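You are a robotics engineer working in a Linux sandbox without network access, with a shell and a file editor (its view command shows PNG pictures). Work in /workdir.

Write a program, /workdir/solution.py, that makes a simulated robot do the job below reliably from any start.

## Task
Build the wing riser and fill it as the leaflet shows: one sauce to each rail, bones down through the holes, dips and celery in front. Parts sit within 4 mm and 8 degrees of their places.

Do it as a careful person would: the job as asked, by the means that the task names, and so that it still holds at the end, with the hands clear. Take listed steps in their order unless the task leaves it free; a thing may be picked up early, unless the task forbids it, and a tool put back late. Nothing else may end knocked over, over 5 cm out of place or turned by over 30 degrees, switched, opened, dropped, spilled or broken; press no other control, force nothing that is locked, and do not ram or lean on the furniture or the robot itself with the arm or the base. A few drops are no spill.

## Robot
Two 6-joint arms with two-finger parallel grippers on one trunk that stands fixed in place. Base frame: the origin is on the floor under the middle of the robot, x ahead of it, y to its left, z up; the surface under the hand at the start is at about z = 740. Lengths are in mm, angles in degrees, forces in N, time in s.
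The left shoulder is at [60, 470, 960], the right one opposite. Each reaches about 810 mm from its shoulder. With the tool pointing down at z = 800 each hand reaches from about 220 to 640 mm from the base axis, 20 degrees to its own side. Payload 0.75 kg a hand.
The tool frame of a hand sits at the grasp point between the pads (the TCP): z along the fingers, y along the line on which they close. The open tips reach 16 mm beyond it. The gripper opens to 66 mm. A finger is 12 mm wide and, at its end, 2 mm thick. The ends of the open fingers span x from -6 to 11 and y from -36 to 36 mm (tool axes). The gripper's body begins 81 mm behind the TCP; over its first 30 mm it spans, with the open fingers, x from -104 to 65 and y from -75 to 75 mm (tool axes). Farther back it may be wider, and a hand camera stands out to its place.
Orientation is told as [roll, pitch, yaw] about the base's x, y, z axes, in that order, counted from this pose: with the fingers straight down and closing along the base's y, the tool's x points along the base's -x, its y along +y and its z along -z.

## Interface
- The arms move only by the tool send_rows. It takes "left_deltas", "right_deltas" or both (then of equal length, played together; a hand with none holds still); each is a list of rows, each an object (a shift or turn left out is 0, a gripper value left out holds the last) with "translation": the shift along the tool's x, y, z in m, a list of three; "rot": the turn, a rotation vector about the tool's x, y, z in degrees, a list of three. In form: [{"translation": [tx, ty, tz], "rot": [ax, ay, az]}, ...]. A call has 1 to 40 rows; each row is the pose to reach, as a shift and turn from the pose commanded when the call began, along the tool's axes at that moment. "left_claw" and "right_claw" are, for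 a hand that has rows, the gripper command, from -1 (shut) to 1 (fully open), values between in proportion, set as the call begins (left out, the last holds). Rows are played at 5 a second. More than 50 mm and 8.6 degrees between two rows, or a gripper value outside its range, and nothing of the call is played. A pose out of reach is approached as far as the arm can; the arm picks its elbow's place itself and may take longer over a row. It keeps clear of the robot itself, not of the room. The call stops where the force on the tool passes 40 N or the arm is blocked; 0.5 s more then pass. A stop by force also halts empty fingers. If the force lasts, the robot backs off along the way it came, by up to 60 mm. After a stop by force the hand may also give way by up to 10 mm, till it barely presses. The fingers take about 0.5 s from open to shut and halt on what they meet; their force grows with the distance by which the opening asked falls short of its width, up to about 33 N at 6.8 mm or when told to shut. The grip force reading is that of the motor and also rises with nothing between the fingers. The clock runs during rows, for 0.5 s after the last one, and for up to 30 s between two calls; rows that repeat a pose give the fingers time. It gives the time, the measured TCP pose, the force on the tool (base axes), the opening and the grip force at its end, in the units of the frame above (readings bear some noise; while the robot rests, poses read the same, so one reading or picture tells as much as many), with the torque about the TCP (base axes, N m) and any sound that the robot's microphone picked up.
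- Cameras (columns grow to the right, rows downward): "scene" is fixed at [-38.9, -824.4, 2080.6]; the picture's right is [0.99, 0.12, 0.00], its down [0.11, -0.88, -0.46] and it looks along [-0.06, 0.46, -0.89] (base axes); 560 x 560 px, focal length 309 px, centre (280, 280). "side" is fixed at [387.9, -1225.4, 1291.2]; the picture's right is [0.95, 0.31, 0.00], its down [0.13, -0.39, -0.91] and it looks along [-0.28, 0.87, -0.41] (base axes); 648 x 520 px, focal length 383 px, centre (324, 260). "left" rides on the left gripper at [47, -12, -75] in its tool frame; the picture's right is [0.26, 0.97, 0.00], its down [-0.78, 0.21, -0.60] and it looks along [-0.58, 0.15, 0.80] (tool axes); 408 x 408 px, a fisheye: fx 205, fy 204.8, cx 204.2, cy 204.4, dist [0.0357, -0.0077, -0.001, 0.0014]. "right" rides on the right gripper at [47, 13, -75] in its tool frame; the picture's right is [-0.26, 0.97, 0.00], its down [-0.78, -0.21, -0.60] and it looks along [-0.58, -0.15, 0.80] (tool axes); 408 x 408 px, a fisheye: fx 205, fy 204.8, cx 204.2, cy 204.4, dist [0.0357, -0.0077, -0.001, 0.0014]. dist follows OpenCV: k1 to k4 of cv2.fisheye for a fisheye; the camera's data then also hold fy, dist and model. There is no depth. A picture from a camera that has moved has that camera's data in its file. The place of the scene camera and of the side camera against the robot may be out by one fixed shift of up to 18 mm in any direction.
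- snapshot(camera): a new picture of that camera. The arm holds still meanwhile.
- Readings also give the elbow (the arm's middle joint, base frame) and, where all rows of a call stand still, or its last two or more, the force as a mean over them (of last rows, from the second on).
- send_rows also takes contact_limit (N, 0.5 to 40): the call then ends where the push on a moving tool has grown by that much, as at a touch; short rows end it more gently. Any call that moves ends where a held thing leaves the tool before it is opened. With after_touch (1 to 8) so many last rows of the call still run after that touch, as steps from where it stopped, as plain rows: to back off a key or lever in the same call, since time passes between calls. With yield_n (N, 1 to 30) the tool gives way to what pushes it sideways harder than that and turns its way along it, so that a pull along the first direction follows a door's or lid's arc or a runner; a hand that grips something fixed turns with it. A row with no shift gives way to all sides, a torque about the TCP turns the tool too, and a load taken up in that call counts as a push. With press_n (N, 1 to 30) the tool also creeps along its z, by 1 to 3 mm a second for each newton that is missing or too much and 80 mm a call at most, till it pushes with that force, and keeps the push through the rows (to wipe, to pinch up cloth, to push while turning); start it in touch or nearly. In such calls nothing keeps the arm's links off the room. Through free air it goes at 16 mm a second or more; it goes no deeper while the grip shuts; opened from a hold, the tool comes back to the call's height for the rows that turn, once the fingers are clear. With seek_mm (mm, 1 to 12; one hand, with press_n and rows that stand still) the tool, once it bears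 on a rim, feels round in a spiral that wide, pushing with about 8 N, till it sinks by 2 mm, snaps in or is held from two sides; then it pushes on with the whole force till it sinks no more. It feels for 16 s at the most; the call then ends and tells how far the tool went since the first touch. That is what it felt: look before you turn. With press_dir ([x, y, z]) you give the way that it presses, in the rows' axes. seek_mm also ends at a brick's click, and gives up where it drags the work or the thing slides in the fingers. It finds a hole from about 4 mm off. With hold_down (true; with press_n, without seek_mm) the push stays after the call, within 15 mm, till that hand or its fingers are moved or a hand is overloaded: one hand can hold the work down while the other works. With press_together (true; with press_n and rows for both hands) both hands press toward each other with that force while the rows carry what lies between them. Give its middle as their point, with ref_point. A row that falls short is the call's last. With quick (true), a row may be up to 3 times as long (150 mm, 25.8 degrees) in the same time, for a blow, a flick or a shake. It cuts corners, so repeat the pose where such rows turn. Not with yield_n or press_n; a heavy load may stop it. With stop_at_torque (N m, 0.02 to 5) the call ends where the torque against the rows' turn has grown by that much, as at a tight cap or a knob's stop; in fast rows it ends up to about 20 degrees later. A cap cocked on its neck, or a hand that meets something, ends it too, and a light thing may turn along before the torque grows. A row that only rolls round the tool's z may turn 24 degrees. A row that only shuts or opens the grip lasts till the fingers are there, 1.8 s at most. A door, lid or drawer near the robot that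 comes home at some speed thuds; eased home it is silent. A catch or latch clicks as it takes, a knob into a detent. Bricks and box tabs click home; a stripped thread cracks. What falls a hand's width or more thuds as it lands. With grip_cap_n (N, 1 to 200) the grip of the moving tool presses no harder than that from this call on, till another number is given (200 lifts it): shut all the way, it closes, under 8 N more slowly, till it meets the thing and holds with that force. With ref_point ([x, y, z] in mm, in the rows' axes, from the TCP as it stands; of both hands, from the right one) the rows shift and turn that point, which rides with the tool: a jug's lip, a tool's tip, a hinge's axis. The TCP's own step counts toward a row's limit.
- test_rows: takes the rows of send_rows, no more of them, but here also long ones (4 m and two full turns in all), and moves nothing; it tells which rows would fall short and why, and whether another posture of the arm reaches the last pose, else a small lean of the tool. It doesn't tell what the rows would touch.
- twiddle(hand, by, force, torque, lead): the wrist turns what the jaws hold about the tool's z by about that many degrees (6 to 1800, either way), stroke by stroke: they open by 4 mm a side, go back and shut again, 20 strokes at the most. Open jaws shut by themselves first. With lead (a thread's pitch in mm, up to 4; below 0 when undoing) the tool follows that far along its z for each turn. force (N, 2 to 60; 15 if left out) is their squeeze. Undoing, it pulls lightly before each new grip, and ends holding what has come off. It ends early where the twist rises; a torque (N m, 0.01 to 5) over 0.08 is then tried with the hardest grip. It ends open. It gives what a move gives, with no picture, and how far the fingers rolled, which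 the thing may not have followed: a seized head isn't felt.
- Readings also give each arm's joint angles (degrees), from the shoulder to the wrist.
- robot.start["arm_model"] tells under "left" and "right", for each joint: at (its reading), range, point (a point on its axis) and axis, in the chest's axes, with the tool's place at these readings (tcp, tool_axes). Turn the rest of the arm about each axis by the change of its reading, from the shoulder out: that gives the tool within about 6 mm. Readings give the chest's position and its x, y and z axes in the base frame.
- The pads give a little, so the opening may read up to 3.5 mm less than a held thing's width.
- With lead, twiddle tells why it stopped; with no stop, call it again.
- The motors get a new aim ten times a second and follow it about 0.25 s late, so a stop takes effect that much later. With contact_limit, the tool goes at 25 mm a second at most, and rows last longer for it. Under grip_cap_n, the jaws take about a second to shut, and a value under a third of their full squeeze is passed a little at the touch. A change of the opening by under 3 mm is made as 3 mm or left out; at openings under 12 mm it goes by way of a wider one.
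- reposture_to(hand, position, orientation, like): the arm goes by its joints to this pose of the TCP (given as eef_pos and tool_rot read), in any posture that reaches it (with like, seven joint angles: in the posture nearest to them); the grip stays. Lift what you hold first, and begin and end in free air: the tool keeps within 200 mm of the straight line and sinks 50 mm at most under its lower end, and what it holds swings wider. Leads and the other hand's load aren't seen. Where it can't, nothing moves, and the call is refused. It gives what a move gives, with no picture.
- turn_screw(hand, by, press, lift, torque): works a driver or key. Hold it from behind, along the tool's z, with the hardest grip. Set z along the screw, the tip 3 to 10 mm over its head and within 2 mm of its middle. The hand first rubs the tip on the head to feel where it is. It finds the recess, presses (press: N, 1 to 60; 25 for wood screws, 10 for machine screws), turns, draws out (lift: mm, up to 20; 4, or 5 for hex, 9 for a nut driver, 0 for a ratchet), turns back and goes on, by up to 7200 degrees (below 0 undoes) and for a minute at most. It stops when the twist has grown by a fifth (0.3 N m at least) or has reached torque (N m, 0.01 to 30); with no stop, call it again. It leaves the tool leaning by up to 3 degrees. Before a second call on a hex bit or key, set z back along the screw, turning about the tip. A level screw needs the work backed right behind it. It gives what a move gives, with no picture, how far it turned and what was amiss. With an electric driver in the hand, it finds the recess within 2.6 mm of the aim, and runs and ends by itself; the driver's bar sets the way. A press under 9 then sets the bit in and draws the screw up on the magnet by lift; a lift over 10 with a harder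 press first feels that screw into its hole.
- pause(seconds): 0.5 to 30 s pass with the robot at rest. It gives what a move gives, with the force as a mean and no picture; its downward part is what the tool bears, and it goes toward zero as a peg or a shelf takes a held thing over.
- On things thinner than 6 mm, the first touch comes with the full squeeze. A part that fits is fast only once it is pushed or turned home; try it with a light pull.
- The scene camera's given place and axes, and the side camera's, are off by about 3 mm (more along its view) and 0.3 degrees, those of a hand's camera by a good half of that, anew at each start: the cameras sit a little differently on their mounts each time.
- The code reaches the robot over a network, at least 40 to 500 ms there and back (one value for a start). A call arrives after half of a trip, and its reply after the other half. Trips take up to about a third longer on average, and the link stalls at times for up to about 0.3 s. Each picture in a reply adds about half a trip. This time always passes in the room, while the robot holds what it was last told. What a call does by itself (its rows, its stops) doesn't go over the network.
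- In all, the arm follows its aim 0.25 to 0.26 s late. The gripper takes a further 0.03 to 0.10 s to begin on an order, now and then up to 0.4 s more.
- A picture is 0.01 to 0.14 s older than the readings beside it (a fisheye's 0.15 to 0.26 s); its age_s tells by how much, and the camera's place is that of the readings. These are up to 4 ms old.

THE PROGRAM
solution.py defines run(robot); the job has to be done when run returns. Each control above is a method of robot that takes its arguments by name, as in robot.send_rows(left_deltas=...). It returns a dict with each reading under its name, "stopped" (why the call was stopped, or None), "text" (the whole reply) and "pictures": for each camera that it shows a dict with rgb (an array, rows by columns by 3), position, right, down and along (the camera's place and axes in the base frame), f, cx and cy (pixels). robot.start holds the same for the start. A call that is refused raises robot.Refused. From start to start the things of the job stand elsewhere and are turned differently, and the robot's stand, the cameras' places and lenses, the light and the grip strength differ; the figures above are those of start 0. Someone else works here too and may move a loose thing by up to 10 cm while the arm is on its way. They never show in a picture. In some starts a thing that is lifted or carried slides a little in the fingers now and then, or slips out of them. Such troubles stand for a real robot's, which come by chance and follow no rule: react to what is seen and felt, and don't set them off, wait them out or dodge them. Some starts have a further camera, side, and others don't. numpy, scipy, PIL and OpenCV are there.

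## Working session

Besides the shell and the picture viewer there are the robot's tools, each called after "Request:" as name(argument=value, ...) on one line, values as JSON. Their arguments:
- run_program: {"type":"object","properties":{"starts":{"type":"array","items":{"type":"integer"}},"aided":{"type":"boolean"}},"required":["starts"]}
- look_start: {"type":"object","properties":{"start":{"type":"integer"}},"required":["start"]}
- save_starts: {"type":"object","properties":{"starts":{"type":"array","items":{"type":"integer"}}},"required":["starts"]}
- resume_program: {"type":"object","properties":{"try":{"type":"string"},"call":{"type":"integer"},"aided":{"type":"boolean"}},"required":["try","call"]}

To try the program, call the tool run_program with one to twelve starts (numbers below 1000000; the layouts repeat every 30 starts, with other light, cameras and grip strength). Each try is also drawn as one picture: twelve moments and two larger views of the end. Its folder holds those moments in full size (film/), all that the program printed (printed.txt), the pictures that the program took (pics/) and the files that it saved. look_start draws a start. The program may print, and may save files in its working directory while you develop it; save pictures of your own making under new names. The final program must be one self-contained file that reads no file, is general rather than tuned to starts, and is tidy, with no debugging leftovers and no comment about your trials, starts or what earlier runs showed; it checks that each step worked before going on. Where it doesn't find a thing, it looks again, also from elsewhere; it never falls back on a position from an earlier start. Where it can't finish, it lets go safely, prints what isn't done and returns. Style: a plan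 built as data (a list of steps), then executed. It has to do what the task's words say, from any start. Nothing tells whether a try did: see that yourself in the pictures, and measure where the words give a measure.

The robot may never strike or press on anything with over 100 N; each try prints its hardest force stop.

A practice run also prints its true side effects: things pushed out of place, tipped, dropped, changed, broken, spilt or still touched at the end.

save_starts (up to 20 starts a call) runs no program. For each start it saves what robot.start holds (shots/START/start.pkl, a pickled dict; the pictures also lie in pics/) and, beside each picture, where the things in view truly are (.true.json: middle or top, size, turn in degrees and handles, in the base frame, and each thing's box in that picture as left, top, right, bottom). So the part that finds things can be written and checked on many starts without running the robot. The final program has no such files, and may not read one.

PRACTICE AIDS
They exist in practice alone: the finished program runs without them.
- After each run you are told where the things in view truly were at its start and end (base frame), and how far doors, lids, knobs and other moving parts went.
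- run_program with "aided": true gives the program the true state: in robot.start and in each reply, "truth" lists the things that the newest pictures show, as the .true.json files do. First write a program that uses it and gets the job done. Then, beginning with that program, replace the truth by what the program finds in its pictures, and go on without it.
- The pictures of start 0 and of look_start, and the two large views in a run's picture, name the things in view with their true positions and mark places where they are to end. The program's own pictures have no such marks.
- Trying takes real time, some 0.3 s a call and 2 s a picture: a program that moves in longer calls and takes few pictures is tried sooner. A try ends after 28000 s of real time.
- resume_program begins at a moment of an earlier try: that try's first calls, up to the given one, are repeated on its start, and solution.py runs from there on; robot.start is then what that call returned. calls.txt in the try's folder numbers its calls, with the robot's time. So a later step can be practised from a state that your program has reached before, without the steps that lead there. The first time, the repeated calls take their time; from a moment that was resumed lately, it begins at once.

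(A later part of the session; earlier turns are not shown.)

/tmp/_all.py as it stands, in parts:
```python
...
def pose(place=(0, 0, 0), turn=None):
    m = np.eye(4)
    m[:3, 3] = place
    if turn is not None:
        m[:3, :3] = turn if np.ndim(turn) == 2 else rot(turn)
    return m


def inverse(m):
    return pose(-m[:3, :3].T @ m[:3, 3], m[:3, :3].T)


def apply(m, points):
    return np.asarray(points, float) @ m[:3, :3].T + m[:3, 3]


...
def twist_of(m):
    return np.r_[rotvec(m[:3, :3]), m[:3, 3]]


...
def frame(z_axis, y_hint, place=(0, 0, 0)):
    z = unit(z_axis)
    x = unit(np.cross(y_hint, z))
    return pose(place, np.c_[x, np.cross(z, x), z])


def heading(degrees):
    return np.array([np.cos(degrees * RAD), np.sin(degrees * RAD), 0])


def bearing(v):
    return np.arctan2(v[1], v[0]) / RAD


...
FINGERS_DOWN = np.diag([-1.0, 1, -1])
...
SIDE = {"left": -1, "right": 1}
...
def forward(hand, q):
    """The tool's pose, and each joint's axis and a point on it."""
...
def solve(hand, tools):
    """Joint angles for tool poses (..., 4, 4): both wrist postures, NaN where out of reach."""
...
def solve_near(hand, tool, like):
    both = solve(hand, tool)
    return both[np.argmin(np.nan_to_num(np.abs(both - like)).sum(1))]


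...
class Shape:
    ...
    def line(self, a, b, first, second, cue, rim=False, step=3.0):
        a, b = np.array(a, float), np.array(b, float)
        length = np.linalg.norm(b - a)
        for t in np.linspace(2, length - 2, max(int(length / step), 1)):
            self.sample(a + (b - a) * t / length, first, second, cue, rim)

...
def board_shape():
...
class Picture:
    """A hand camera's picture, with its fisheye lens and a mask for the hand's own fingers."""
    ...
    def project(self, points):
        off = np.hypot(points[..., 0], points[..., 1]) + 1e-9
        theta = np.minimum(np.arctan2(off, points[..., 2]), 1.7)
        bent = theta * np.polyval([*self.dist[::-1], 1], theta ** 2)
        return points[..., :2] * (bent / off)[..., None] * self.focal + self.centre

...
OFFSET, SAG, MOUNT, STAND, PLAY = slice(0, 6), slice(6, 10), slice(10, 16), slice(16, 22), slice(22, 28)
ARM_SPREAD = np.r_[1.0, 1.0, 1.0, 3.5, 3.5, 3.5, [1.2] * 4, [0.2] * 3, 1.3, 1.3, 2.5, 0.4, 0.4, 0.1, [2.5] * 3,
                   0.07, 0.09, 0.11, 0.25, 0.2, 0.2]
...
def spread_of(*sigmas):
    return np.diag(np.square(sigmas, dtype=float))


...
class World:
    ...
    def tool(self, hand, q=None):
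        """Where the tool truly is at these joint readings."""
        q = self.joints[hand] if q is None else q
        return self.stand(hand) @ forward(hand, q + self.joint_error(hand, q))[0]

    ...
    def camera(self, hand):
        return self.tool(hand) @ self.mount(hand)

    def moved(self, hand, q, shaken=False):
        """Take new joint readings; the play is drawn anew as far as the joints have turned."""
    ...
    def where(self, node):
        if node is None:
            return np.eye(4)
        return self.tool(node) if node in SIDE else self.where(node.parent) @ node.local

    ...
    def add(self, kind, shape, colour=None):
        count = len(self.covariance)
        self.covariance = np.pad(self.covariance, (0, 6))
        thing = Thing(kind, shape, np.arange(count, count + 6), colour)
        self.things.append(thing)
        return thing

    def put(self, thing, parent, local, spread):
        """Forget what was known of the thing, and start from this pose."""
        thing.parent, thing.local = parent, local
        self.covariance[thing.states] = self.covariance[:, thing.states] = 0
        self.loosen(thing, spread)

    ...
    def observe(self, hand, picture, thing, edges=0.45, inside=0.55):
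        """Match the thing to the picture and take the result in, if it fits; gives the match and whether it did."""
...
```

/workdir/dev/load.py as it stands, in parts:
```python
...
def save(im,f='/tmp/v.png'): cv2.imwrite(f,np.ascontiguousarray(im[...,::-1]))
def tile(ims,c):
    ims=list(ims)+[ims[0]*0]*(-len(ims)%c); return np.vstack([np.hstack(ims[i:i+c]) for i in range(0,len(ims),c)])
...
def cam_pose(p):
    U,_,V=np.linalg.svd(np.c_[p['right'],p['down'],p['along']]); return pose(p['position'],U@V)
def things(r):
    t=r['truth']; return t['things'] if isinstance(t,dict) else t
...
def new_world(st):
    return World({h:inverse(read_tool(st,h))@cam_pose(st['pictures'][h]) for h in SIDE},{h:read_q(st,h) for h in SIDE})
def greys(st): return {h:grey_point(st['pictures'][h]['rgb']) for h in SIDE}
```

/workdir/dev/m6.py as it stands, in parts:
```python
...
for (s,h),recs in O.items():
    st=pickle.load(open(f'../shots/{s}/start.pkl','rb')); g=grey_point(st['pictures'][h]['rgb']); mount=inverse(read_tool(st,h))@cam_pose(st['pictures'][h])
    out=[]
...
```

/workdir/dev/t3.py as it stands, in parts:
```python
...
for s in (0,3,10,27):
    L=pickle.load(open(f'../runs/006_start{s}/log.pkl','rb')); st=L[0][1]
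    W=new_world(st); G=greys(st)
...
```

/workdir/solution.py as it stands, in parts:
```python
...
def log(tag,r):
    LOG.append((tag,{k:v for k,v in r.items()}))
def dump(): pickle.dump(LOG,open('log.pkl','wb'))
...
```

```bash
cd /workdir; cat > dev/mk.sh <<'E'
#!/bin/bash
# mk.sh [experiment.py ...] : solution.py = src + experiment
cd /workdir; cat src/[a-z]_*.py > solution.py; for f in "$@"; do cat dev/$f >> solution.py; done; python3 -m py_compile solution.py && rm -rf __pycache__
E
chmod +x dev/mk.sh; cat > dev/ex5.py <<'E'
import pickle
def read_tool(r,h): return pose(r[h+'_eef_pos'],Rotation.from_euler('xyz',r[h+'_tool_rot'],degrees=True).as_matrix()@FINGERS_DOWN)
def read_q(r,h): return solve_near(h,read_tool(r,h),np.array(r[h+'_joint angles'])[[0,1,3,4,5,6]])
def run(robot):
    LOG=[('start',robot.start)]; C={}
    for h in SIDE:
        st=robot.start
        r=robot.reposture_to(hand=h,position=st[h+'_eef_pos'],orientation=st[h+'_tool_rot'],like=st[h+'_joint angles']); C[h]=read_q(st,h)
        print(h,read_q(r,h)-C[h])
    def go(T,extra=0,**kw):
        n=int(max(max(np.abs(T[h]-C[h]).sum()/8,np.abs(T[h]-C[h])@[12,12,9,4,4,0]/45) for h in T))+1
        P={h:[C[h]+(T[h]-C[h])*min((i+1)/n,1) for i in range(n+extra)] for h in T}
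        for i in range(0,n+extra,40):
            a={}
            for h in T:
                b=inverse(forward(h,C[h])[0]); tw=[twist_of(b@forward(h,q)[0]) for q in P[h][i:i+40]]
                a[h+'_deltas']=[{'translation':(t[3:]/1000).tolist(),'rot':t[:3].tolist()} for t in tw]; C[h]=P[h][i:i+40][-1]
            r=robot.send_rows(**a,**kw)
            if r['stopped']: print('stopped',r['stopped'])
        r.pop('truth',None); return r
    rng=np.random.default_rng(0)
    for base in ([20,35,65,0,60,20],[35,55,35,20,45,-30],[10,10,95,-30,50,60],[40,60,22,10,35,0]):
        base=np.array(base,float); base[1]-=8
        r=go({h:base.copy() for h in SIDE}); LOG.append(('s',({h:C[h].copy() for h in C},{h:read_q(r,h) for h in C},r)))
        for k in range(45):
            T={}
            for h in SIDE:
                lag=read_q(r,h)-C[h]
                sg=np.where(np.abs(C[h]-base)>3,np.sign(base-C[h]),rng.choice([-1,1],6))
                if k%3 and k: sg=np.where(np.abs(C[h]-base)>4,sg,last[h])
                T[h]=C[h]+sg*np.exp(rng.uniform(np.log(.08),np.log(3.5),6))*(.3 if k%3==2 else 1)
                T[h][2]=max(T[h][2],16)
            last={h:np.sign(T[h]-C[h]) for h in T}
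            r=go(T); LOG.append(('s',({h:C[h].copy() for h in C},{h:read_q(r,h) for h in C},r)))
    def snap(h,r): s=robot.snapshot(camera=h); s.pop('truth',None); LOG.append((h,{**r,**s}))
    def ik(h,p,z,y): return solve(h,frame(z,y,p))[0]
    home={h:np.array([0,0,90,0,70,0.]) for h in SIDE}
    go(home)
    for h in SIDE:
        for p,z,y in [((470,-110*SIDE[h],900),(.4,.4*SIDE[h],-1),Y),((450,-130*SIDE[h],880),(.5,.2*SIDE[h],-1),X+Y),((430,-100*SIDE[h],900),(0,.5*SIDE[h],-1),Y-X),((400,-60*SIDE[h],930),(.6,.8*SIDE[h],-1),Y)]:
            snap(h,go({h:ik(h,p,z,y)},1))
        go({h:home[h]})
    # the right camera looks at the left hand
    q=ik('right',(330,-130,1010),(-.1,1,.3),X); print(q)
    go({'right':q})
    ql=ik('left',(440,40,1000),(1,-.55,-.15),Y); print(ql)
    for roll in (-135,-90,-45,0,45,90,135,165):
        ql[5]=roll; snap('right',go({'left':ql.copy()},1))
    pickle.dump(LOG,open('log.pkl','wb'))
E
dev/mk.sh ex5.py; cd dev; python3 -c "
from load import *
for h,p,z,y in [('right',(330,-130,1010),(-.1,1,.3),X),('right',(330,-130,1010),(-.1,1,.3),-X),('right',(400,-130,1010),(-.1,1,0),Z),('right',(400,-130,1010),(-.1,1,0),-Z),('left',(440,40,1000),(1,-.55,-.15),Y)]:
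    T=frame(z,y,p); print(solve(h,T)[0],T[:3,:3]@[-.58,-.15,.8],apply(T,[47,12,-75]))
for b in ([20,27,65,0,60,20],[35,47,35,20,45,-30],[10,2,95,-30,50,60],[40,52,22,10,35,0]): print(forward('right',np.array(b))[0][:3,3])
"
```

```text
[ 27.36  23.39 126.24 116.78  93.9   26.46] [-0.23  0.92 -0.33] [ 349.1  -213.92 1033.89]
[  27.36   23.39  126.24  116.78   93.9  -153.54] [0.07 0.61 0.79] [ 325.21 -189.1   943.2 ]
[ 21.43  22.1  111.14 100.91  78.62 -44.34] [ 0.5   0.85 -0.15] [ 360.7 -209.3 1022. ]
[ 21.43  22.1  111.14 100.91  78.62 135.66] [-0.66  0.74  0.15] [ 454.23 -199.95  998.  ]
[  58.32   21.01  108.94 -132.93   41.83  149.62] [ 0.71 -0.51  0.48] [373.54  86.38 962.44]
[ 607.71 -270.65 1013.42]
[ 618.35  -20.06 1051.01]
[ 545.06 -462.16 1073.99]
[ 621.62   27.23 1117.09]
```

```bash
cd /workdir; sed -i 's/(\[20,35,65,0,60,20\],\[35,55,35,20,45,-30\],\[10,10,95,-30,50,60\],\[40,60,22,10,35,0\])/([5,38,68,0,60,20],[8,60,38,20,55,-30],[10,18,95,-30,50,60],[3,66,24,10,45,0])/; s/(330,-130,1010),(-.1,1,.3),X/(375,-85,1050),(-.1,1,.3),X/' dev/ex5.py; dev/mk.sh ex5.py; cd dev; python3 -c "
from load import *
for b in ([5,30,68,0,60,20],[8,52,38,20,55,-30],[10,10,95,-30,50,60],[3,58,24,10,45,0]): print(forward('right',np.array(b))[0][:3,3])
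for p,z,y in [((470,-110,900),(.4,.4,-1),Y),((450,-130,880),(.5,.2,-1),X+Y),((430,-100,900),(0,.5,-1),Y-X),((400,-60,930),(.6,.8,-1),Y)]: print(solve('right',frame(z,y,p))[0],solve('left',frame(np.array(z)*[1,-1,1],y,np.array(p)*[1,-1,1]))[0])"
```

```text
[ 631.31 -420.02  963.06]
[ 733.16 -318.88  944.  ]
[ 556.09 -460.21 1006.21]
[ 799.98 -406.66  992.12]
[40.47 24.62 91.92  3.98 34.11 33.79] [40.47 24.62 91.92  3.98 34.11 33.79]
[ 45.26  23.23  98.17 -19.78  33.9  101.57] [ 45.26  23.23  98.17 -19.78  33.9   16.86]
[ 37.18  27.16  86.64  26.67  52.54 -24.88] [37.18 27.16 86.64 26.67 52.54 71.5 ]
[ 49.32  15.74 106.8   12.23  12.81  28.69] [ 49.32  15.74 106.8   12.23  12.81  28.69]
```

Request:
run_program(starts=[10,27])

```text
start 10: the program ran to its end; ended at 308 s after 223 calls; force stops 0; side effects: none; picture: runs/009_start10/film.png
truly, at the start (base frame, mm): wing riser board middle [512.0, 10.0, 752.0], turned -90.0 degrees; drip pan middle [415.0, 268.0, 752.0], turned -90.0 degrees; stepped side middle [419.0, 427.0, 802.0], turned -90.0 degrees; stepped side middle [419.0, 383.0, 802.0], turned -90.0 degrees; wing rail middle [520.0, 315.0, 757.0], turned -90.0 degrees; buffalo chicken lollipop middle [492.0, -238.0, 760.0], turned -90.0 degrees; buffalo chicken lollipop middle [592.0, -299.0, 760.0], turned -90.0 degrees; buffalo chicken lollipop middle [393.0, -178.0, 760.0], turned -90.0 degrees; wing rail middle [576.0, 315.0, 757.0], turned -90.0 degrees; barbecue chicken lollipop middle [593.0, -179.0, 760.0], turned -90.0 degrees; barbecue chicken lollipop middle [392.0, -237.0, 760.0], turned -90.0 degrees; barbecue chicken lollipop middle [492.0, -298.0, 760.0], turned -90.0 degrees; wing rail middle [632.0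, 315.0, 757.0], turned -90.0 degrees; lemon chicken lollipop middle [392.0, -297.0, 760.0], turned -90.0 degrees; lemon chicken lollipop middle [493.0, -178.0, 760.0], turned -90.0 degrees; lemon chicken lollipop middle [592.0, -239.0, 760.0], turned -90.0 degrees
truly, at the end (base frame, mm): wing riser board middle [512.0, 10.0, 752.0], turned -90.0 degrees; drip pan middle [415.0, 268.0, 752.0], turned -90.0 degrees; stepped side middle [419.0, 427.0, 802.0], turned -90.0 degrees; stepped side middle [419.0, 383.0, 802.0], turned -90.0 degrees; wing rail middle [520.0, 315.0, 757.0], turned -90.0 degrees; buffalo chicken lollipop middle [492.0, -238.0, 760.0], turned -90.0 degrees; buffalo chicken lollipop middle [592.0, -299.0, 760.0], turned -90.0 degrees; buffalo chicken lollipop middle [393.0, -178.0, 760.0], turned -90.0 degrees; wing rail middle [576.0, 315.0, 757.0], turned -90.0 degrees; barbecue chicken lollipop middle [593.0, -179.0, 760.0], turned -90.0 degrees; barbecue chicken lollipop middle [392.0, -237.0, 760.0], turned -90.0 degrees; barbecue chicken lollipop middle [492.0, -298.0, 760.0], turned -90.0 degrees; wing rail middle [632.0, 315.0, 757.0], turned -90.0 degrees; lemon chicken lollipop middle [392.0, -297.0, 760.0], turned -90.0 degrees; lemon chicken lollipop middle [493.0, -178.0, 760.0], turned -90.0 degrees; lemon chicken lollipop middle [592.0, -239.0, 760.0], turned -90.0 degrees
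left [-0.03607233  0.22308141  0.24815535  0.05177422 -0.25379049 -0.04440628]
right [ 0.00849929  0.3925841   0.23675171 -0.01365324 -0.12954375  0.00457429]
[ 30.21623969  24.38979298 111.59911542 119.06459146  85.9614052
  37.69144245]
[  58.31967465   21.01295491  108.94215346 -132.92617431   41.8317227
  149.61949798]

start 27: the program ran to its end; ended at 276 s after 223 calls; force stops 0; side effects: none; picture: runs/009_start27/film.png
truly, at the start (base frame, mm): wing riser board middle [502.0, 6.0, 752.0], turned -89.0 degrees; drip pan middle [415.0, 268.0, 752.0], turned -90.0 degrees; stepped side middle [419.0, 427.0, 802.0], turned -90.0 degrees; stepped side middle [419.0, 383.0, 802.0], turned -90.0 degrees; wing rail middle [520.0, 315.0, 757.0], turned -90.0 degrees; buffalo chicken lollipop middle [511.0, -261.0, 760.0], turned -91.0 degrees; buffalo chicken lollipop middle [610.0, -323.0, 760.0], turned -91.0 degrees; buffalo chicken lollipop middle [413.0, -199.0, 760.0], turned -91.0 degrees; wing rail middle [576.0, 315.0, 757.0], turned -90.0 degrees; barbecue chicken lollipop middle [612.0, -203.0, 760.0], turned -91.0 degrees; barbecue chicken lollipop middle [411.0, -259.0, 760.0], turned -91.0 degrees; barbecue chicken lollipop middle [510.0, -320.0, 760.0], turned -91.0 degrees; wing rail middle [632.0, 315.0, 757.0], turned -90.0 degrees; lemon chicken lollipop middle [410.0, -319.0, 760.0], turned -91.0 degrees; lemon chicken lollipop middle [512.0, -200.0, 760.0], turned -91.0 degrees; lemon chicken lollipop middle [611.0, -262.0, 760.0], turned -91.0 degrees
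truly, at the end (base frame, mm): wing riser board middle [502.0, 6.0, 752.0], turned -89.0 degrees; drip pan middle [415.0, 268.0, 752.0], turned -90.0 degrees; stepped side middle [419.0, 427.0, 802.0], turned -90.0 degrees; stepped side middle [419.0, 383.0, 802.0], turned -90.0 degrees; wing rail middle [520.0, 315.0, 757.0], turned -90.0 degrees; buffalo chicken lollipop middle [511.0, -261.0, 760.0], turned -91.0 degrees; buffalo chicken lollipop middle [610.0, -323.0, 760.0], turned -91.0 degrees; buffalo chicken lollipop middle [413.0, -199.0, 760.0], turned -91.0 degrees; wing rail middle [576.0, 315.0, 757.0], turned -90.0 degrees; barbecue chicken lollipop middle [612.0, -203.0, 760.0], turned -91.0 degrees; barbecue chicken lollipop middle [411.0, -259.0, 760.0], turned -91.0 degrees; barbecue chicken lollipop middle [510.0, -320.0, 760.0], turned -91.0 degrees; wing rail middle [632.0, 315.0, 757.0], turned -90.0 degrees; lemon chicken lollipop middle [410.0, -319.0, 760.0], turned -91.0 degrees; lemon chicken lollipop middle [512.0, -200.0, 760.0], turned -91.0 degrees; lemon chicken lollipop middle [611.0, -262.0, 760.0], turned -91.0 degrees
left [ 0.00480839  0.33073906  0.16673617 -0.01451924 -0.07348679  0.00204166]
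right [-0.05433838  0.33950661  0.2347103   0.06609744 -0.01227788  0.04204092]
[ 30.21623969  24.38979298 111.59911542 119.06459146  85.9614052
  37.69144245]
[  58.31967465   21.01295491  108.94215346 -132.92617431   41.8317227
  149.61949798]
```

```bash
cd /workdir/dev; python3 -c "import matplotlib; print(matplotlib.__version__)"; cat > t7.py <<'E'
from load import *
im=np.full((900,1500,3),255,np.uint8)
for row,(s,h) in enumerate([(10,'left'),(10,'right'),(27,'left')]):
    L=[r for t,r in pickle.load(open(f'../runs/009_start{s}/log.pkl','rb')) if t=='s']
    C=np.array([r[0][h] for r in L]); Q=np.array([r[1][h] for r in L])
    for j in range(6):
        ox,oy=j*250+125,row*300+150
        cv2.line(im,(ox-120,oy),(ox+120,oy),(200,200,200)); cv2.line(im,(ox,oy-140),(ox,oy+140),(200,200,200))
        for v in (-2,-1,1,2): cv2.line(im,(ox-120,oy-v*60),(ox+120,oy-v*60),(230,230,230)); cv2.line(im,(ox+v*36,oy-140),(ox+v*36,oy+140),(230,230,230))
        for i in range(1,len(L)):
            if i%46==0: continue
            e0=C[i,j]-Q[i-1,j]; e1=C[i,j]-Q[i,j]
            cv2.circle(im,(int(ox+e0*36),int(oy-e1*60)),1,[(255,0,0),(0,150,0),(0,0,255),(0,0,0)][i//46],-1)
save(im)
E
python3 t7.py
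```

```text
Traceback (most recent call last):
  File "<string>", line 1, in <module>
    import matplotlib; print(matplotlib.__version__)
    ^^^^^^^^^^^^^^^^^
ModuleNotFoundError: No module named 'matplotlib'
```

View /tmp/v.png

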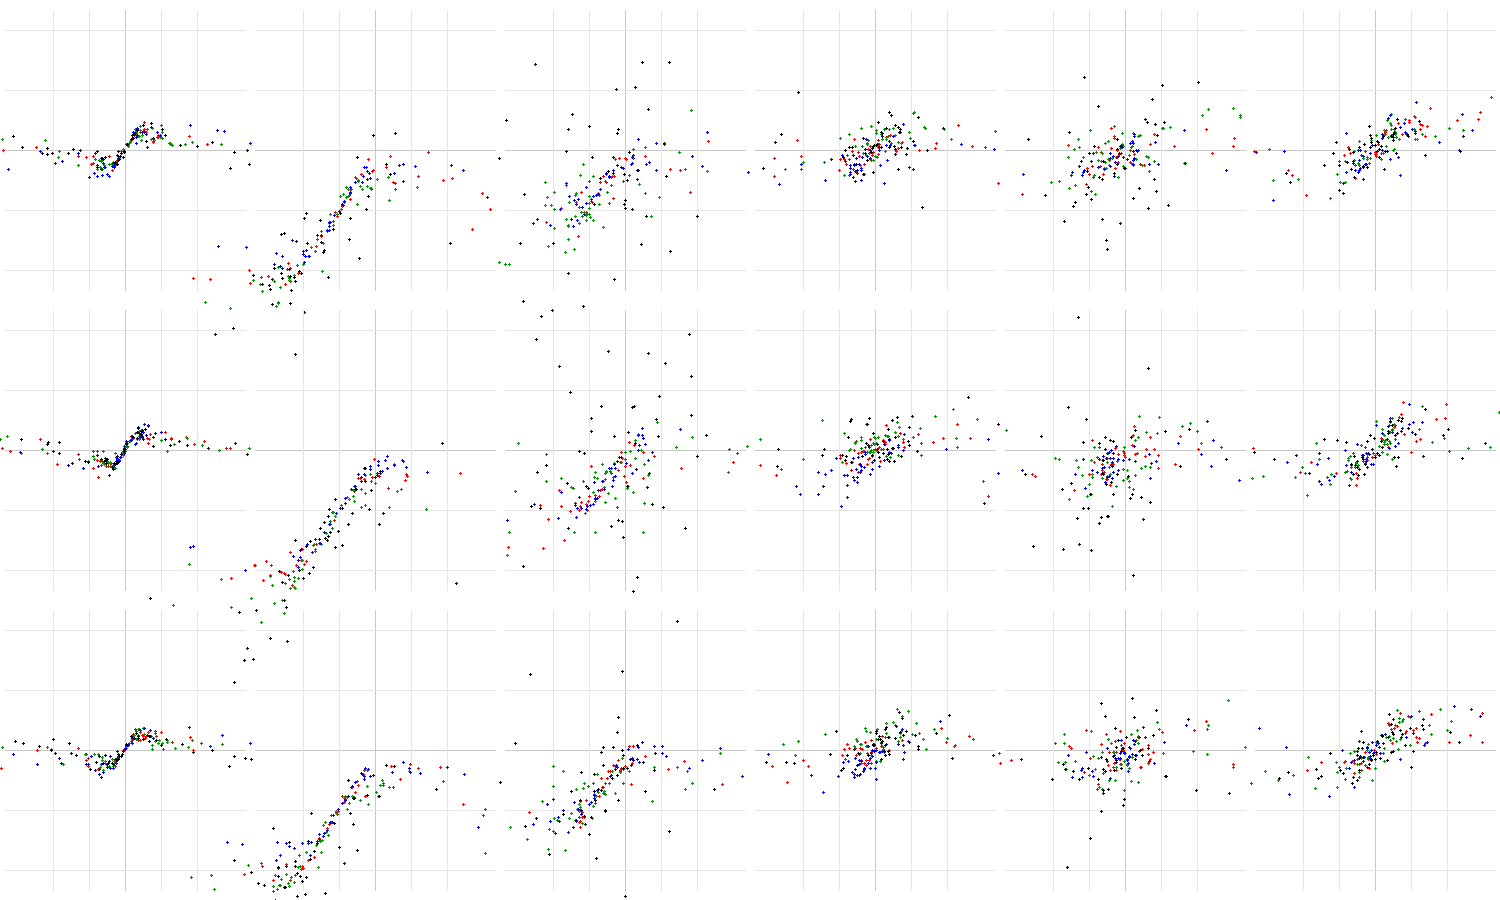

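```bash
cd /workdir/dev; cat > t8.py <<'E'
from load import *
LL=pickle.load(open(f'../runs/009_start10/log.pkl','rb'))
L=[r for t,r in LL if t=='s']; h='right'
C=np.array([r[0][h] for r in L]); Q=np.array([r[1][h] for r in L]); J=np.array([np.array(r[2][h+'_joint angles'])[[0,1,3,4,5,6]] for r in L]); T=np.array([r[2]['time'] for r in L])
for k in range(4): print('q-j',(Q-J)[k*46:k*46+46].mean(0),(Q-J)[k*46:k*46+46].std(0))
for i in list(range(47,66)): print('%.1f'%(T[i]-T[i-1]),C[i]-C[i-1],J[i]-J[i-1],J[i]-C[i])
for t,r in LL:
    if t in SIDE:
        mount=inverse(read_tool(LL[0][1],t))@cam_pose(LL[0][1]['pictures'][t])
        print(twist_of(inverse(read_tool(r,t)@mount)@cam_pose(r['pictures'][t])),r['pictures'][t].get('age_s'))
E
python3 t8.py | head -34
```

```text
q-j [ 0.01 -0.02  0.02 -0.02 -0.07  0.06] [0.04 0.04 0.06 0.04 0.06 0.06]
q-j [ 0.   -0.03  0.06  0.04 -0.07 -0.  ] [0.04 0.06 0.11 0.07 0.09 0.07]
q-j [ 0.02 -0.01  0.01 -0.05 -0.03  0.09] [0.03 0.04 0.05 0.05 0.06 0.06]
q-j [ 0.   -0.05  0.12 -0.01 -0.12  0.05] [0.04 0.12 0.22 0.07 0.13 0.08]
1.0 [-0.21  1.8  -0.91  0.18 -0.13 -0.13] [ 0.   2.4 -2.   0.3  0.5 -0.4] [ 0.01  1.    0.11 -0.28  0.93  0.23]
0.9 [-0.49  0.64 -0.24  0.45 -0.1  -1.7 ] [-0.3  0.4 -0.1  0.2 -0.1 -1.1] [ 0.2   0.77  0.25 -0.53  0.93  0.83]
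0.9 [-0.26  0.06 -0.05  0.26 -0.16 -0.05] [-0.3  0.1  0.   0.2 -0.3 -0.5] [ 0.16  0.8   0.31 -0.58  0.78  0.38]
1.1 [ 2.35 -2.06  0.6   0.33 -1.18 -1.17] [ 2.1 -0.6  0.9  0.6 -1.7 -1.4] [-0.09  2.26  0.61 -0.32  0.27  0.15]
1.1 [ 0.59 -2.01  0.16  0.48 -0.72 -1.47] [ 0.3 -2.   0.2  0.8 -0.8 -1.7] [-0.38  2.28  0.65  0.    0.19 -0.08]
0.9 [ 0.74 -0.07  0.12  0.2  -0.09  0.13] [ 1.   0.  -0.2  0.1  0.1  0. ] [-0.12  2.35  0.33 -0.1   0.38 -0.22]
0.9 [ 0.23  1.15  0.63 -0.42 -0.96  0.08] [ 0.1 -0.1  0.1 -0.4 -0.9  0.3] [-0.25  1.1  -0.2  -0.08  0.44 -0.  ]
1.3 [ 0.85  0.11  1.47 -0.13 -1.05  0.37] [ 1.   0.   1.5 -0.1 -1.3  0.2] [-0.11  0.99 -0.17 -0.05  0.19 -0.17]
0.9 [ 0.05  0.54  0.31 -0.84  0.26  0.06] [ 0.   0.5  0.2 -0.8  0.6  0.3] [-0.15  0.95 -0.28 -0.02  0.53  0.07]
1.1 [-0.24  1.58 -0.23  0.11  1.06  1.64] [ 0.   1.4  0.  -0.1  0.9  1.4] [ 0.09  0.77 -0.06 -0.22  0.37 -0.16]
1.0 [-0.52  0.42 -0.78  1.99  0.24  0.22] [-0.4  0.6 -0.5  1.4  0.5  0.4] [ 0.21  0.95  0.22 -0.81  0.63  0.02]
0.9 [-0.37  0.2  -0.03  0.58  0.12  0.11] [-0.3  0.1  0.1  0.9 -0.3  0. ] [ 0.28  0.85  0.35 -0.49  0.21 -0.09]
1.0 [ 1.62 -0.42 -0.09 -0.16  0.11  0.28] [1.2 0.  0.2 0.3 0.  0.1] [-0.13  1.27  0.65 -0.02  0.1  -0.27]
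1.1 [-0.22 -2.81 -0.12 -1.46  0.09  0.2 ] [ 0.  -1.4 -0.4 -1.9  0.6  0.6] [ 0.08  2.68  0.37 -0.46  0.61  0.13]
1.1 [-0.63 -0.17 -0.4  -0.07  0.05  0.59] [-0.7 -0.3 -0.1  0.4  0.   0.1] [ 0.02  2.55  0.67  0.01  0.56 -0.36]
1.1 [-0.24  1.46  0.09 -0.13  0.21  2.14] [ 0.   0.  -0.4 -0.5  0.3  2.4] [ 0.25  1.1   0.18 -0.36  0.65 -0.1 ]
1.1 [-1.85  0.36  2.11 -1.33  0.17  0.11] [-2.   0.   1.7 -0.8 -0.1  0.1] [ 0.1   0.74 -0.22  0.17  0.38 -0.11]
0.9 [-0.04  0.53  0.09 -0.33  1.01  0.34] [ 0.   0.5  0.1 -0.6  0.9  0.3] [ 0.14  0.71 -0.21 -0.11  0.27 -0.15]
1.1 [ 0.76  0.61 -0.08  1.55 -0.34  0.12] [ 0.5  0.3  0.7  1.  -0.4  0.2] [-0.12  0.4   0.57 -0.65  0.21 -0.07]
[ 0.05 -0.02  0.05 -0.13  0.36 -0.35] 0.241
[-0.03  0.04  0.11 -0.58 -0.16 -0.48] 0.238
[-0.01  0.01  0.01 -0.44  0.71 -0.17] 0.234
[-0.03  0.01  0.05 -0.14  0.1  -0.47] 0.24
[ 0.01  0.05 -0.01 -0.25  0.09 -0.59] 0.197
[ 0.06  0.09 -0.04 -0.46  0.6   0.21] 0.18
[ 0.01  0.05 -0.05  0.25 -0.06 -0.3 ] 0.186
[ 0.01 -0.   -0.06 -0.44 -0.   -0.53] 0.206
[ 0.06  0.11 -0.04  0.03  1.22  0.14] 0.204
[ 0.05  0.11 -0.05  0.07  1.23  0.02] 0.19
[ 0.04  0.11 -0.05  0.01  1.13 -0.01] 0.187
```

```bash
cd /workdir/dev; cat > t9.py <<'E'
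from load import *
ARM_SPREAD[PLAY]=[.05,.05,.05,.1,.1,.1]
for s in (0,10):
  L=pickle.load(open(f'../runs/006_start{s}/log.pkl','rb')); st=L[0][1]; G=greys(st); W=new_world(st)
  P={i:Picture(r['pictures'][h],G[h],W.mounts[h],66) for i,(h,r) in enumerate(L) if h in SIDE}
  for mode in ('eef','joint','cam'):
    W=new_world(st)
    tr=[t for t in things(st) if 'board' in t['name']][0]
    B=W.add('board',board_shape()); W.put(B,None,pose([*tr['centre'][:2],760],Z*(tr['yaw']+90)),spread_of(.05,.05,.5,.5,.5,.2))
    out={h:[] for h in SIDE}
    for i,pic in P.items():
        h,r=L[i]; q=read_q(r,h)
        if mode=='joint': q=np.array(r[h+'_joint angles'])[[0,1,3,4,5,6]]
        if mode=='cam': q=solve_near(h,cam_pose(r['pictures'][h])@inverse(W.mounts[h]),q)
        W.moved(h,q); T0=W.tool(h); m,ok=W.observe(h,pic,B)
        out[h].append(twist_of(inverse(T0)@W.tool(h)))
    print(s,mode,[np.array(out[h])[8:].std(0) for h in SIDE])
p=L[1][1]['pictures']['right']; print({k:v for k,v in p.items() if k!='rgb'}); print(L[1][1]['right_eef_pos'],L[1][1]['right_tool_rot'],L[1][1]['right_joint angles'])
for s in (0,3,10,27):
  L=pickle.load(open(f'../runs/006_start{s}/log.pkl','rb'))
  for h in SIDE:
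    M=np.array([twist_of(inverse(read_tool(r,h))@cam_pose(r['pictures'][h])) for t,r in L if t==h]); print(s,h,M.mean(0),M.std(0))
E
python3 t9.py
```

```text
0 eef [array([0.05, 0.06, 0.05, 0.21, 0.25, 0.23]), array([0.06, 0.04, 0.08, 0.32, 0.2 , 0.19])]
0 joint [array([0.06, 0.09, 0.04, 0.39, 0.35, 0.37]), array([0.08, 0.05, 0.07, 0.34, 0.41, 0.29])]
0 cam [array([0.1 , 0.12, 0.11, 0.51, 0.55, 0.34]), array([0.07, 0.08, 0.1 , 0.34, 0.28, 0.26])]
10 eef [array([0.04, 0.04, 0.04, 0.33, 0.3 , 0.22]), array([0.04, 0.03, 0.06, 0.26, 0.31, 0.23])]
10 joint [array([0.06, 0.06, 0.05, 0.3 , 0.29, 0.39]), array([0.04, 0.05, 0.07, 0.38, 0.32, 0.33])]
10 cam [array([0.09, 0.08, 0.09, 0.55, 0.5 , 0.21]), array([0.06, 0.05, 0.1 , 0.38, 0.31, 0.26])]
{'position': array([ 384.3,  -21.8, 1016.4]), 'right': array([0.86, 0.35, 0.37]), 'down': array([ 0.37, -0.93,  0.02]), 'along': array([ 0.35,  0.12, -0.93]), 'f': 205.0, 'cx': 204.2, 'cy': 204.4, 'fy': 204.8, 'dist': array([ 0.04, -0.01, -0.  ,  0.  ]), 'model': 'fisheye', 'age_s': 0.198}
[414.1, -6.0, 933.7] [33.1, 24.9, -38.3] [44.4, 29.2, 0.0, 81.9, 38.3, 42.5, 67.5]
0 left [-31.11 -24.05  72.37  46.95 -12.3  -75.46] [0.13 0.11 0.13 0.37 0.41 0.34]
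0 right [-25.75 -33.39 100.67  47.21  12.18 -75.09] [0.15 0.08 0.11 0.3  0.41 0.17]
3 left [-31.14 -23.96  72.43  47.05 -12.14 -75.44] [0.06 0.07 0.07 0.33 0.31 0.26]
3 right [-25.66 -33.39 100.82  47.21  12.14 -75.12] [0.06 0.07 0.08 0.32 0.43 0.24]
10 left [-31.14 -24.02  72.47  47.14 -12.1  -75.5 ] [0.06 0.09 0.15 0.62 0.46 0.31]
10 right [-25.74 -33.4  100.77  47.24  11.97 -75.07] [0.11 0.09 0.12 0.42 0.45 0.27]
27 left [-31.14 -23.96  72.5   46.74 -12.33 -75.55] [0.07 0.07 0.05 0.47 0.37 0.23]
27 right [-25.69 -33.38 100.86  47.25  12.33 -74.86] [0.06 0.06 0.09 0.34 0.34 0.21]
```

```bash
cd /workdir/dev; cat > t10.py <<'E'
from load import *
L=pickle.load(open(f'../runs/009_start10/log.pkl','rb')); st=L[0][1]; G=greys(st); W=new_world(st)
B=W.add('board',board_shape()); W.put(B,None,pose([512,10,760]),spread_of(.05,.05,.5,.5,.5,.2))
V=[]
for h,r in L:
    if h not in SIDE: continue
    for k in SIDE: W.moved(k,read_q(r,k))
    pic=Picture(r['pictures'][h],G[h],W.mounts[h],66); m,ok=W.observe(h,pic,B)
    V.append((pic,inverse(W.camera(h))@W.tool('left')))
V=V[8:]; pickle.dump([(p.rgb,p.focal,p.centre,p.dist,M) for p,M in V],open('/tmp/hand.pkl','wb'))
ims=[]
for pic,M in V:
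    eye=inverse(M)[:3,3]; a=np.round(bearing(eye)/90)*90; n=heading(a); u=np.cross(Z,n)
    s=2; us=np.arange(-120,120,1/s); zs=np.arange(30,-260,-1/s); U,ZZ=np.meshgrid(us,zs)
    P=U[...,None]*u+ZZ[...,None]*Z
    im=cv2.remap(pic.rgb,pic.project(apply(M,P)).astype(np.float32),None,cv2.INTER_CUBIC); im=(255*(im/255.)**.55).astype(np.uint8)
    ov=im.copy()
    for k in range(-120,121,20): cv2.line(ov,((k+120)*s,0),((k+120)*s,2000),(255,0,0) if k==0 else (0,255,255))
    for k in range(-260,31,20): cv2.line(ov,(0,(30-k)*s),(2000,(30-k)*s),(255,0,0) if k%100==0 else (0,255,255))
    im=cv2.addWeighted(im,.75,ov,.25,0); cv2.putText(im,'eye %d %d %d right=%s'%(*eye,u.round()),(3,14),0,.5,(255,0,0),1); ims.append(im)
save(tile([ims[i] for i in (0,1,3,4,5,7)],3))
E
python3 t10.py
```

```text
(no output)
```

View /tmp/v.png

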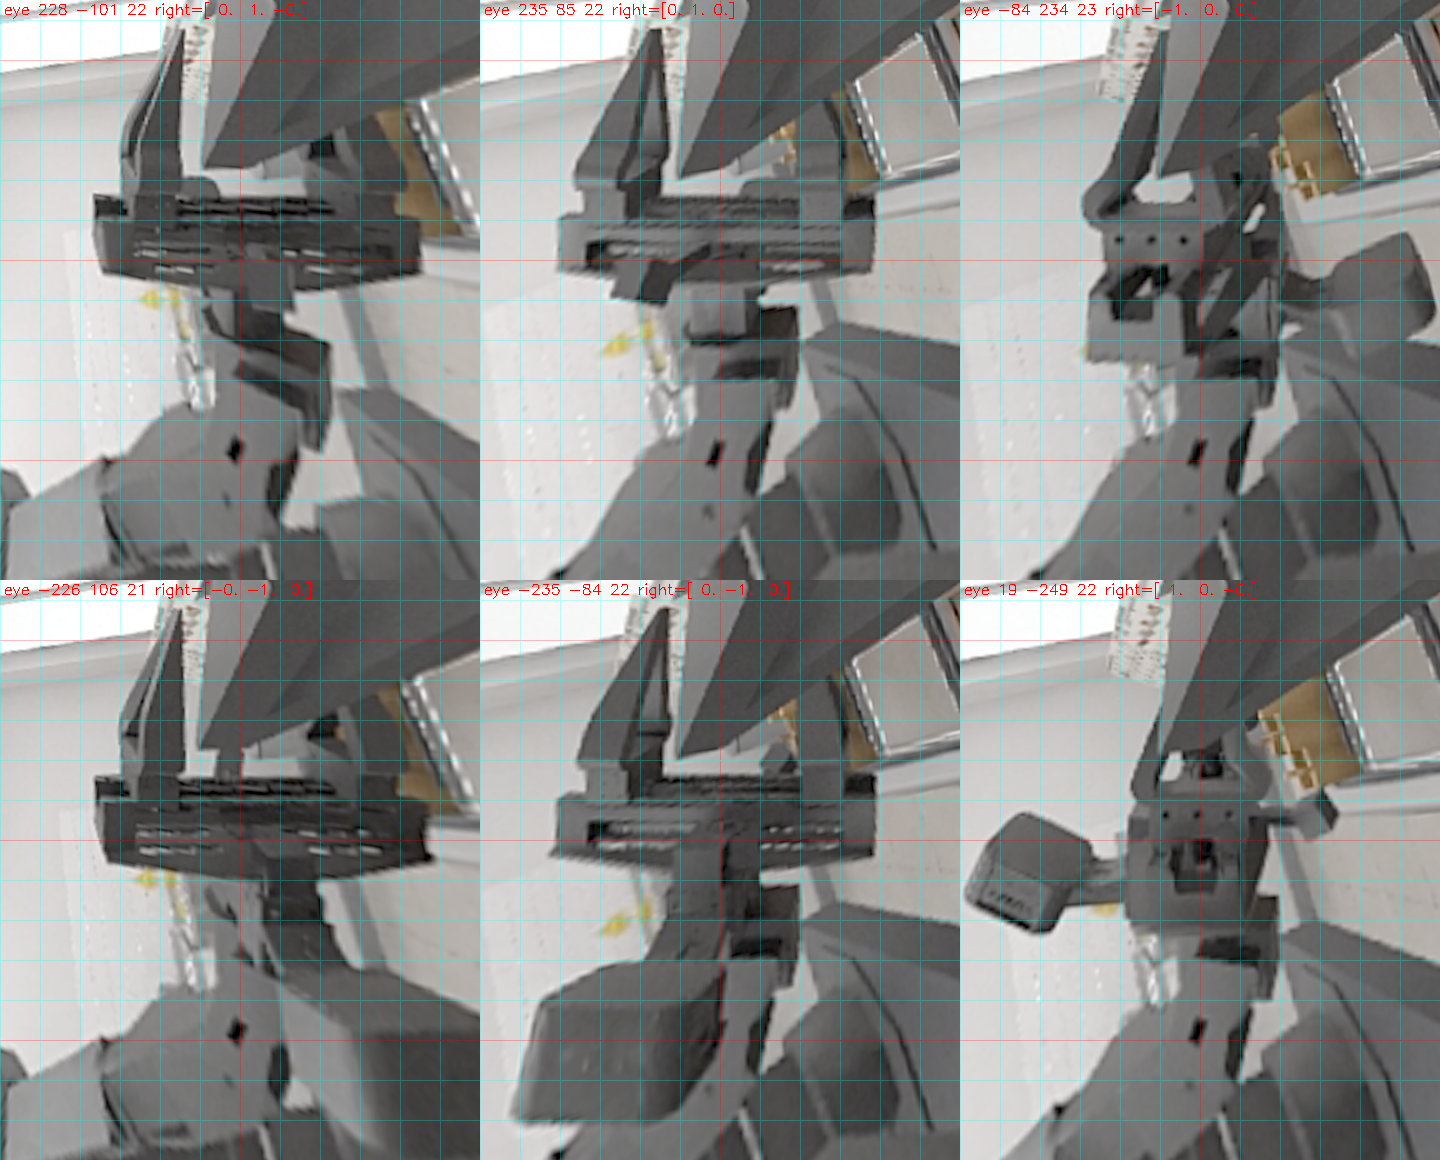

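```bash
cd /workdir/dev; cat > t11.py <<'E'
from load import *
import json
ims=[]
for s in (0,4,11,12,15,21,18,5):
    st=pickle.load(open(f'../shots/{s}/start.pkl','rb')); p=st['pictures']['scene']
    xs=np.arange(1000,250,-2.); ys=np.arange(600,-600,-3.)*1; ys=np.arange(500,-500,-2.5); xs=np.arange(1000,250,-2.5)
    Yy,Xx=np.meshgrid(ys,xs); P=np.dstack([Xx,Yy,Xx*0+742]); c=apply(inverse(cam_pose(p)),P)
    uv=(c[...,:2]/c[...,2:]*p['f']+[p['cx'],p['cy']]).astype(np.float32); im=cv2.remap(p['rgb'],uv,None,cv2.INTER_CUBIC)
    for x in (600,700,800): cv2.line(im,(0,int((1000-x)/2.5)),(400,int((1000-x)/2.5)),(0,255,255))
    cv2.putText(im,str(s),(3,14),0,.5,(255,0,0),1); ims.append(im)
save(tile(ims,4))
for s in range(30):
    T=json.load(open(f'../shots/{s}/pics/000_scene.true.json'))['things']; g=lambda n:[t['centre'][:2] for t in T if n in t['name']]
    print(s,g('board'),[t['yaw'] for t in T if 'board' in t['name']],'pan',g('pan'),'rail',max(g('rail')),'loll',np.mean(g('lolli'),0).round())
E
python3 t11.py
```

```text
0 [[499.0, 7.0]] [-93.0] pan [[415.0, 268.0]] rail [632.0, 315.0] loll [ 501. -248.]
1 [[508.0, -35.0]] [-89.0] pan [[419.0, 222.0]] rail [637.0, 267.0] loll [ 508. -312.]
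2 [[502.0, 53.0]] [-91.0] pan [[415.0, 318.0]] rail [632.0, 365.0] loll [ 496. -206.]
3 [[516.0, -4.0]] [-90.0] pan [[415.0, 268.0]] rail [632.0, 315.0] loll [ 504. -251.]
4 [[502.0, 3.0]] [-179.0] pan [[415.0, 268.0]] rail [632.0, 315.0] loll [ 506. -249.]
5 [[512.0, 10.0]] [-90.0] pan [[415.0, 268.0]] rail [632.0, 315.0] loll [ 501. -262.]
6 [[486.0, 22.0]] [-90.0] pan [[415.0, 268.0]] rail [632.0, 315.0] loll [ 494. -265.]
7 [[512.0, 10.0]] [-90.0] pan [[411.0, 277.0]] rail [630.0, 313.0] loll [ 497. -240.]
8 [[503.0, 13.0]] [-88.0] pan [[415.0, 268.0]] rail [632.0, 315.0] loll [ 510. -243.]
9 [[484.0, 15.0]] [-88.0] pan [[421.0, 271.0]] rail [638.0, 316.0] loll [ 507. -255.]
10 [[512.0, 10.0]] [-90.0] pan [[415.0, 268.0]] rail [632.0, 315.0] loll [ 492. -238.]
11 [[448.0, 109.0]] [-92.0] pan [[365.0, 368.0]] rail [582.0, 415.0] loll [ 455. -158.]
12 [[558.0, 57.0]] [-92.0] pan [[465.0, 328.0]] rail [684.0, 364.0] loll [ 545. -217.]
13 [[518.0, -22.0]] [-88.0] pan [[465.0, 268.0]] rail [682.0, 315.0] loll [ 540. -275.]
14 [[470.0, -48.0]] [-88.0] pan [[405.0, 222.0]] rail [623.0, 266.0] loll [ 514. -319.]
15 [[522.0, 117.0]] [-89.0] pan [[472.0, 367.0]] rail [688.0, 416.0] loll [ 557. -141.]
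16 [[532.0, 116.0]] [-90.0] pan [[468.0, 370.0]] rail [686.0, 414.0] loll [ 550. -149.]
17 [[554.0, 56.0]] [-88.0] pan [[465.0, 318.0]] rail [682.0, 365.0] loll [ 541. -195.]
18 [[493.0, -43.0]] [-91.0] pan [[415.0, 218.0]] rail [632.0, 265.0] loll [ 500. -304.]
19 [[473.0, 47.0]] [-89.0] pan [[415.0, 318.0]] rail [632.0, 365.0] loll [ 493. -205.]
20 [[492.0, -11.0]] [-93.0] pan [[415.0, 268.0]] rail [632.0, 315.0] loll [ 497. -283.]
21 [[452.0, 59.0]] [-89.0] pan [[365.0, 318.0]] rail [582.0, 365.0] loll [ 460. -198.]
22 [[506.0, -52.0]] [-93.0] pan [[415.0, 218.0]] rail [632.0, 265.0] loll [ 508. -305.]
23 [[512.0, -40.0]] [-90.0] pan [[415.0, 218.0]] rail [632.0, 265.0] loll [ 497. -304.]
24 [[493.0, 5.0]] [-94.0] pan [[415.0, 268.0]] rail [632.0, 315.0] loll [ 513. -256.]
25 [[509.0, 31.0]] [-91.0] pan [[465.0, 318.0]] rail [682.0, 365.0] loll [ 556. -225.]
26 [[504.0, 103.0]] [-89.0] pan [[410.0, 369.0]] rail [627.0, 416.0] loll [ 503. -174.]
27 [[502.0, 6.0]] [-89.0] pan [[415.0, 268.0]] rail [632.0, 315.0] loll [ 511. -261.]
28 [[515.0, 0.0]] [-89.0] pan [[415.0, 268.0]] rail [632.0, 315.0] loll [ 511. -277.]
29 [[547.0, 54.0]] [-88.0] pan [[465.0, 318.0]] rail [682.0, 365.0] loll [ 548. -208.]
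```

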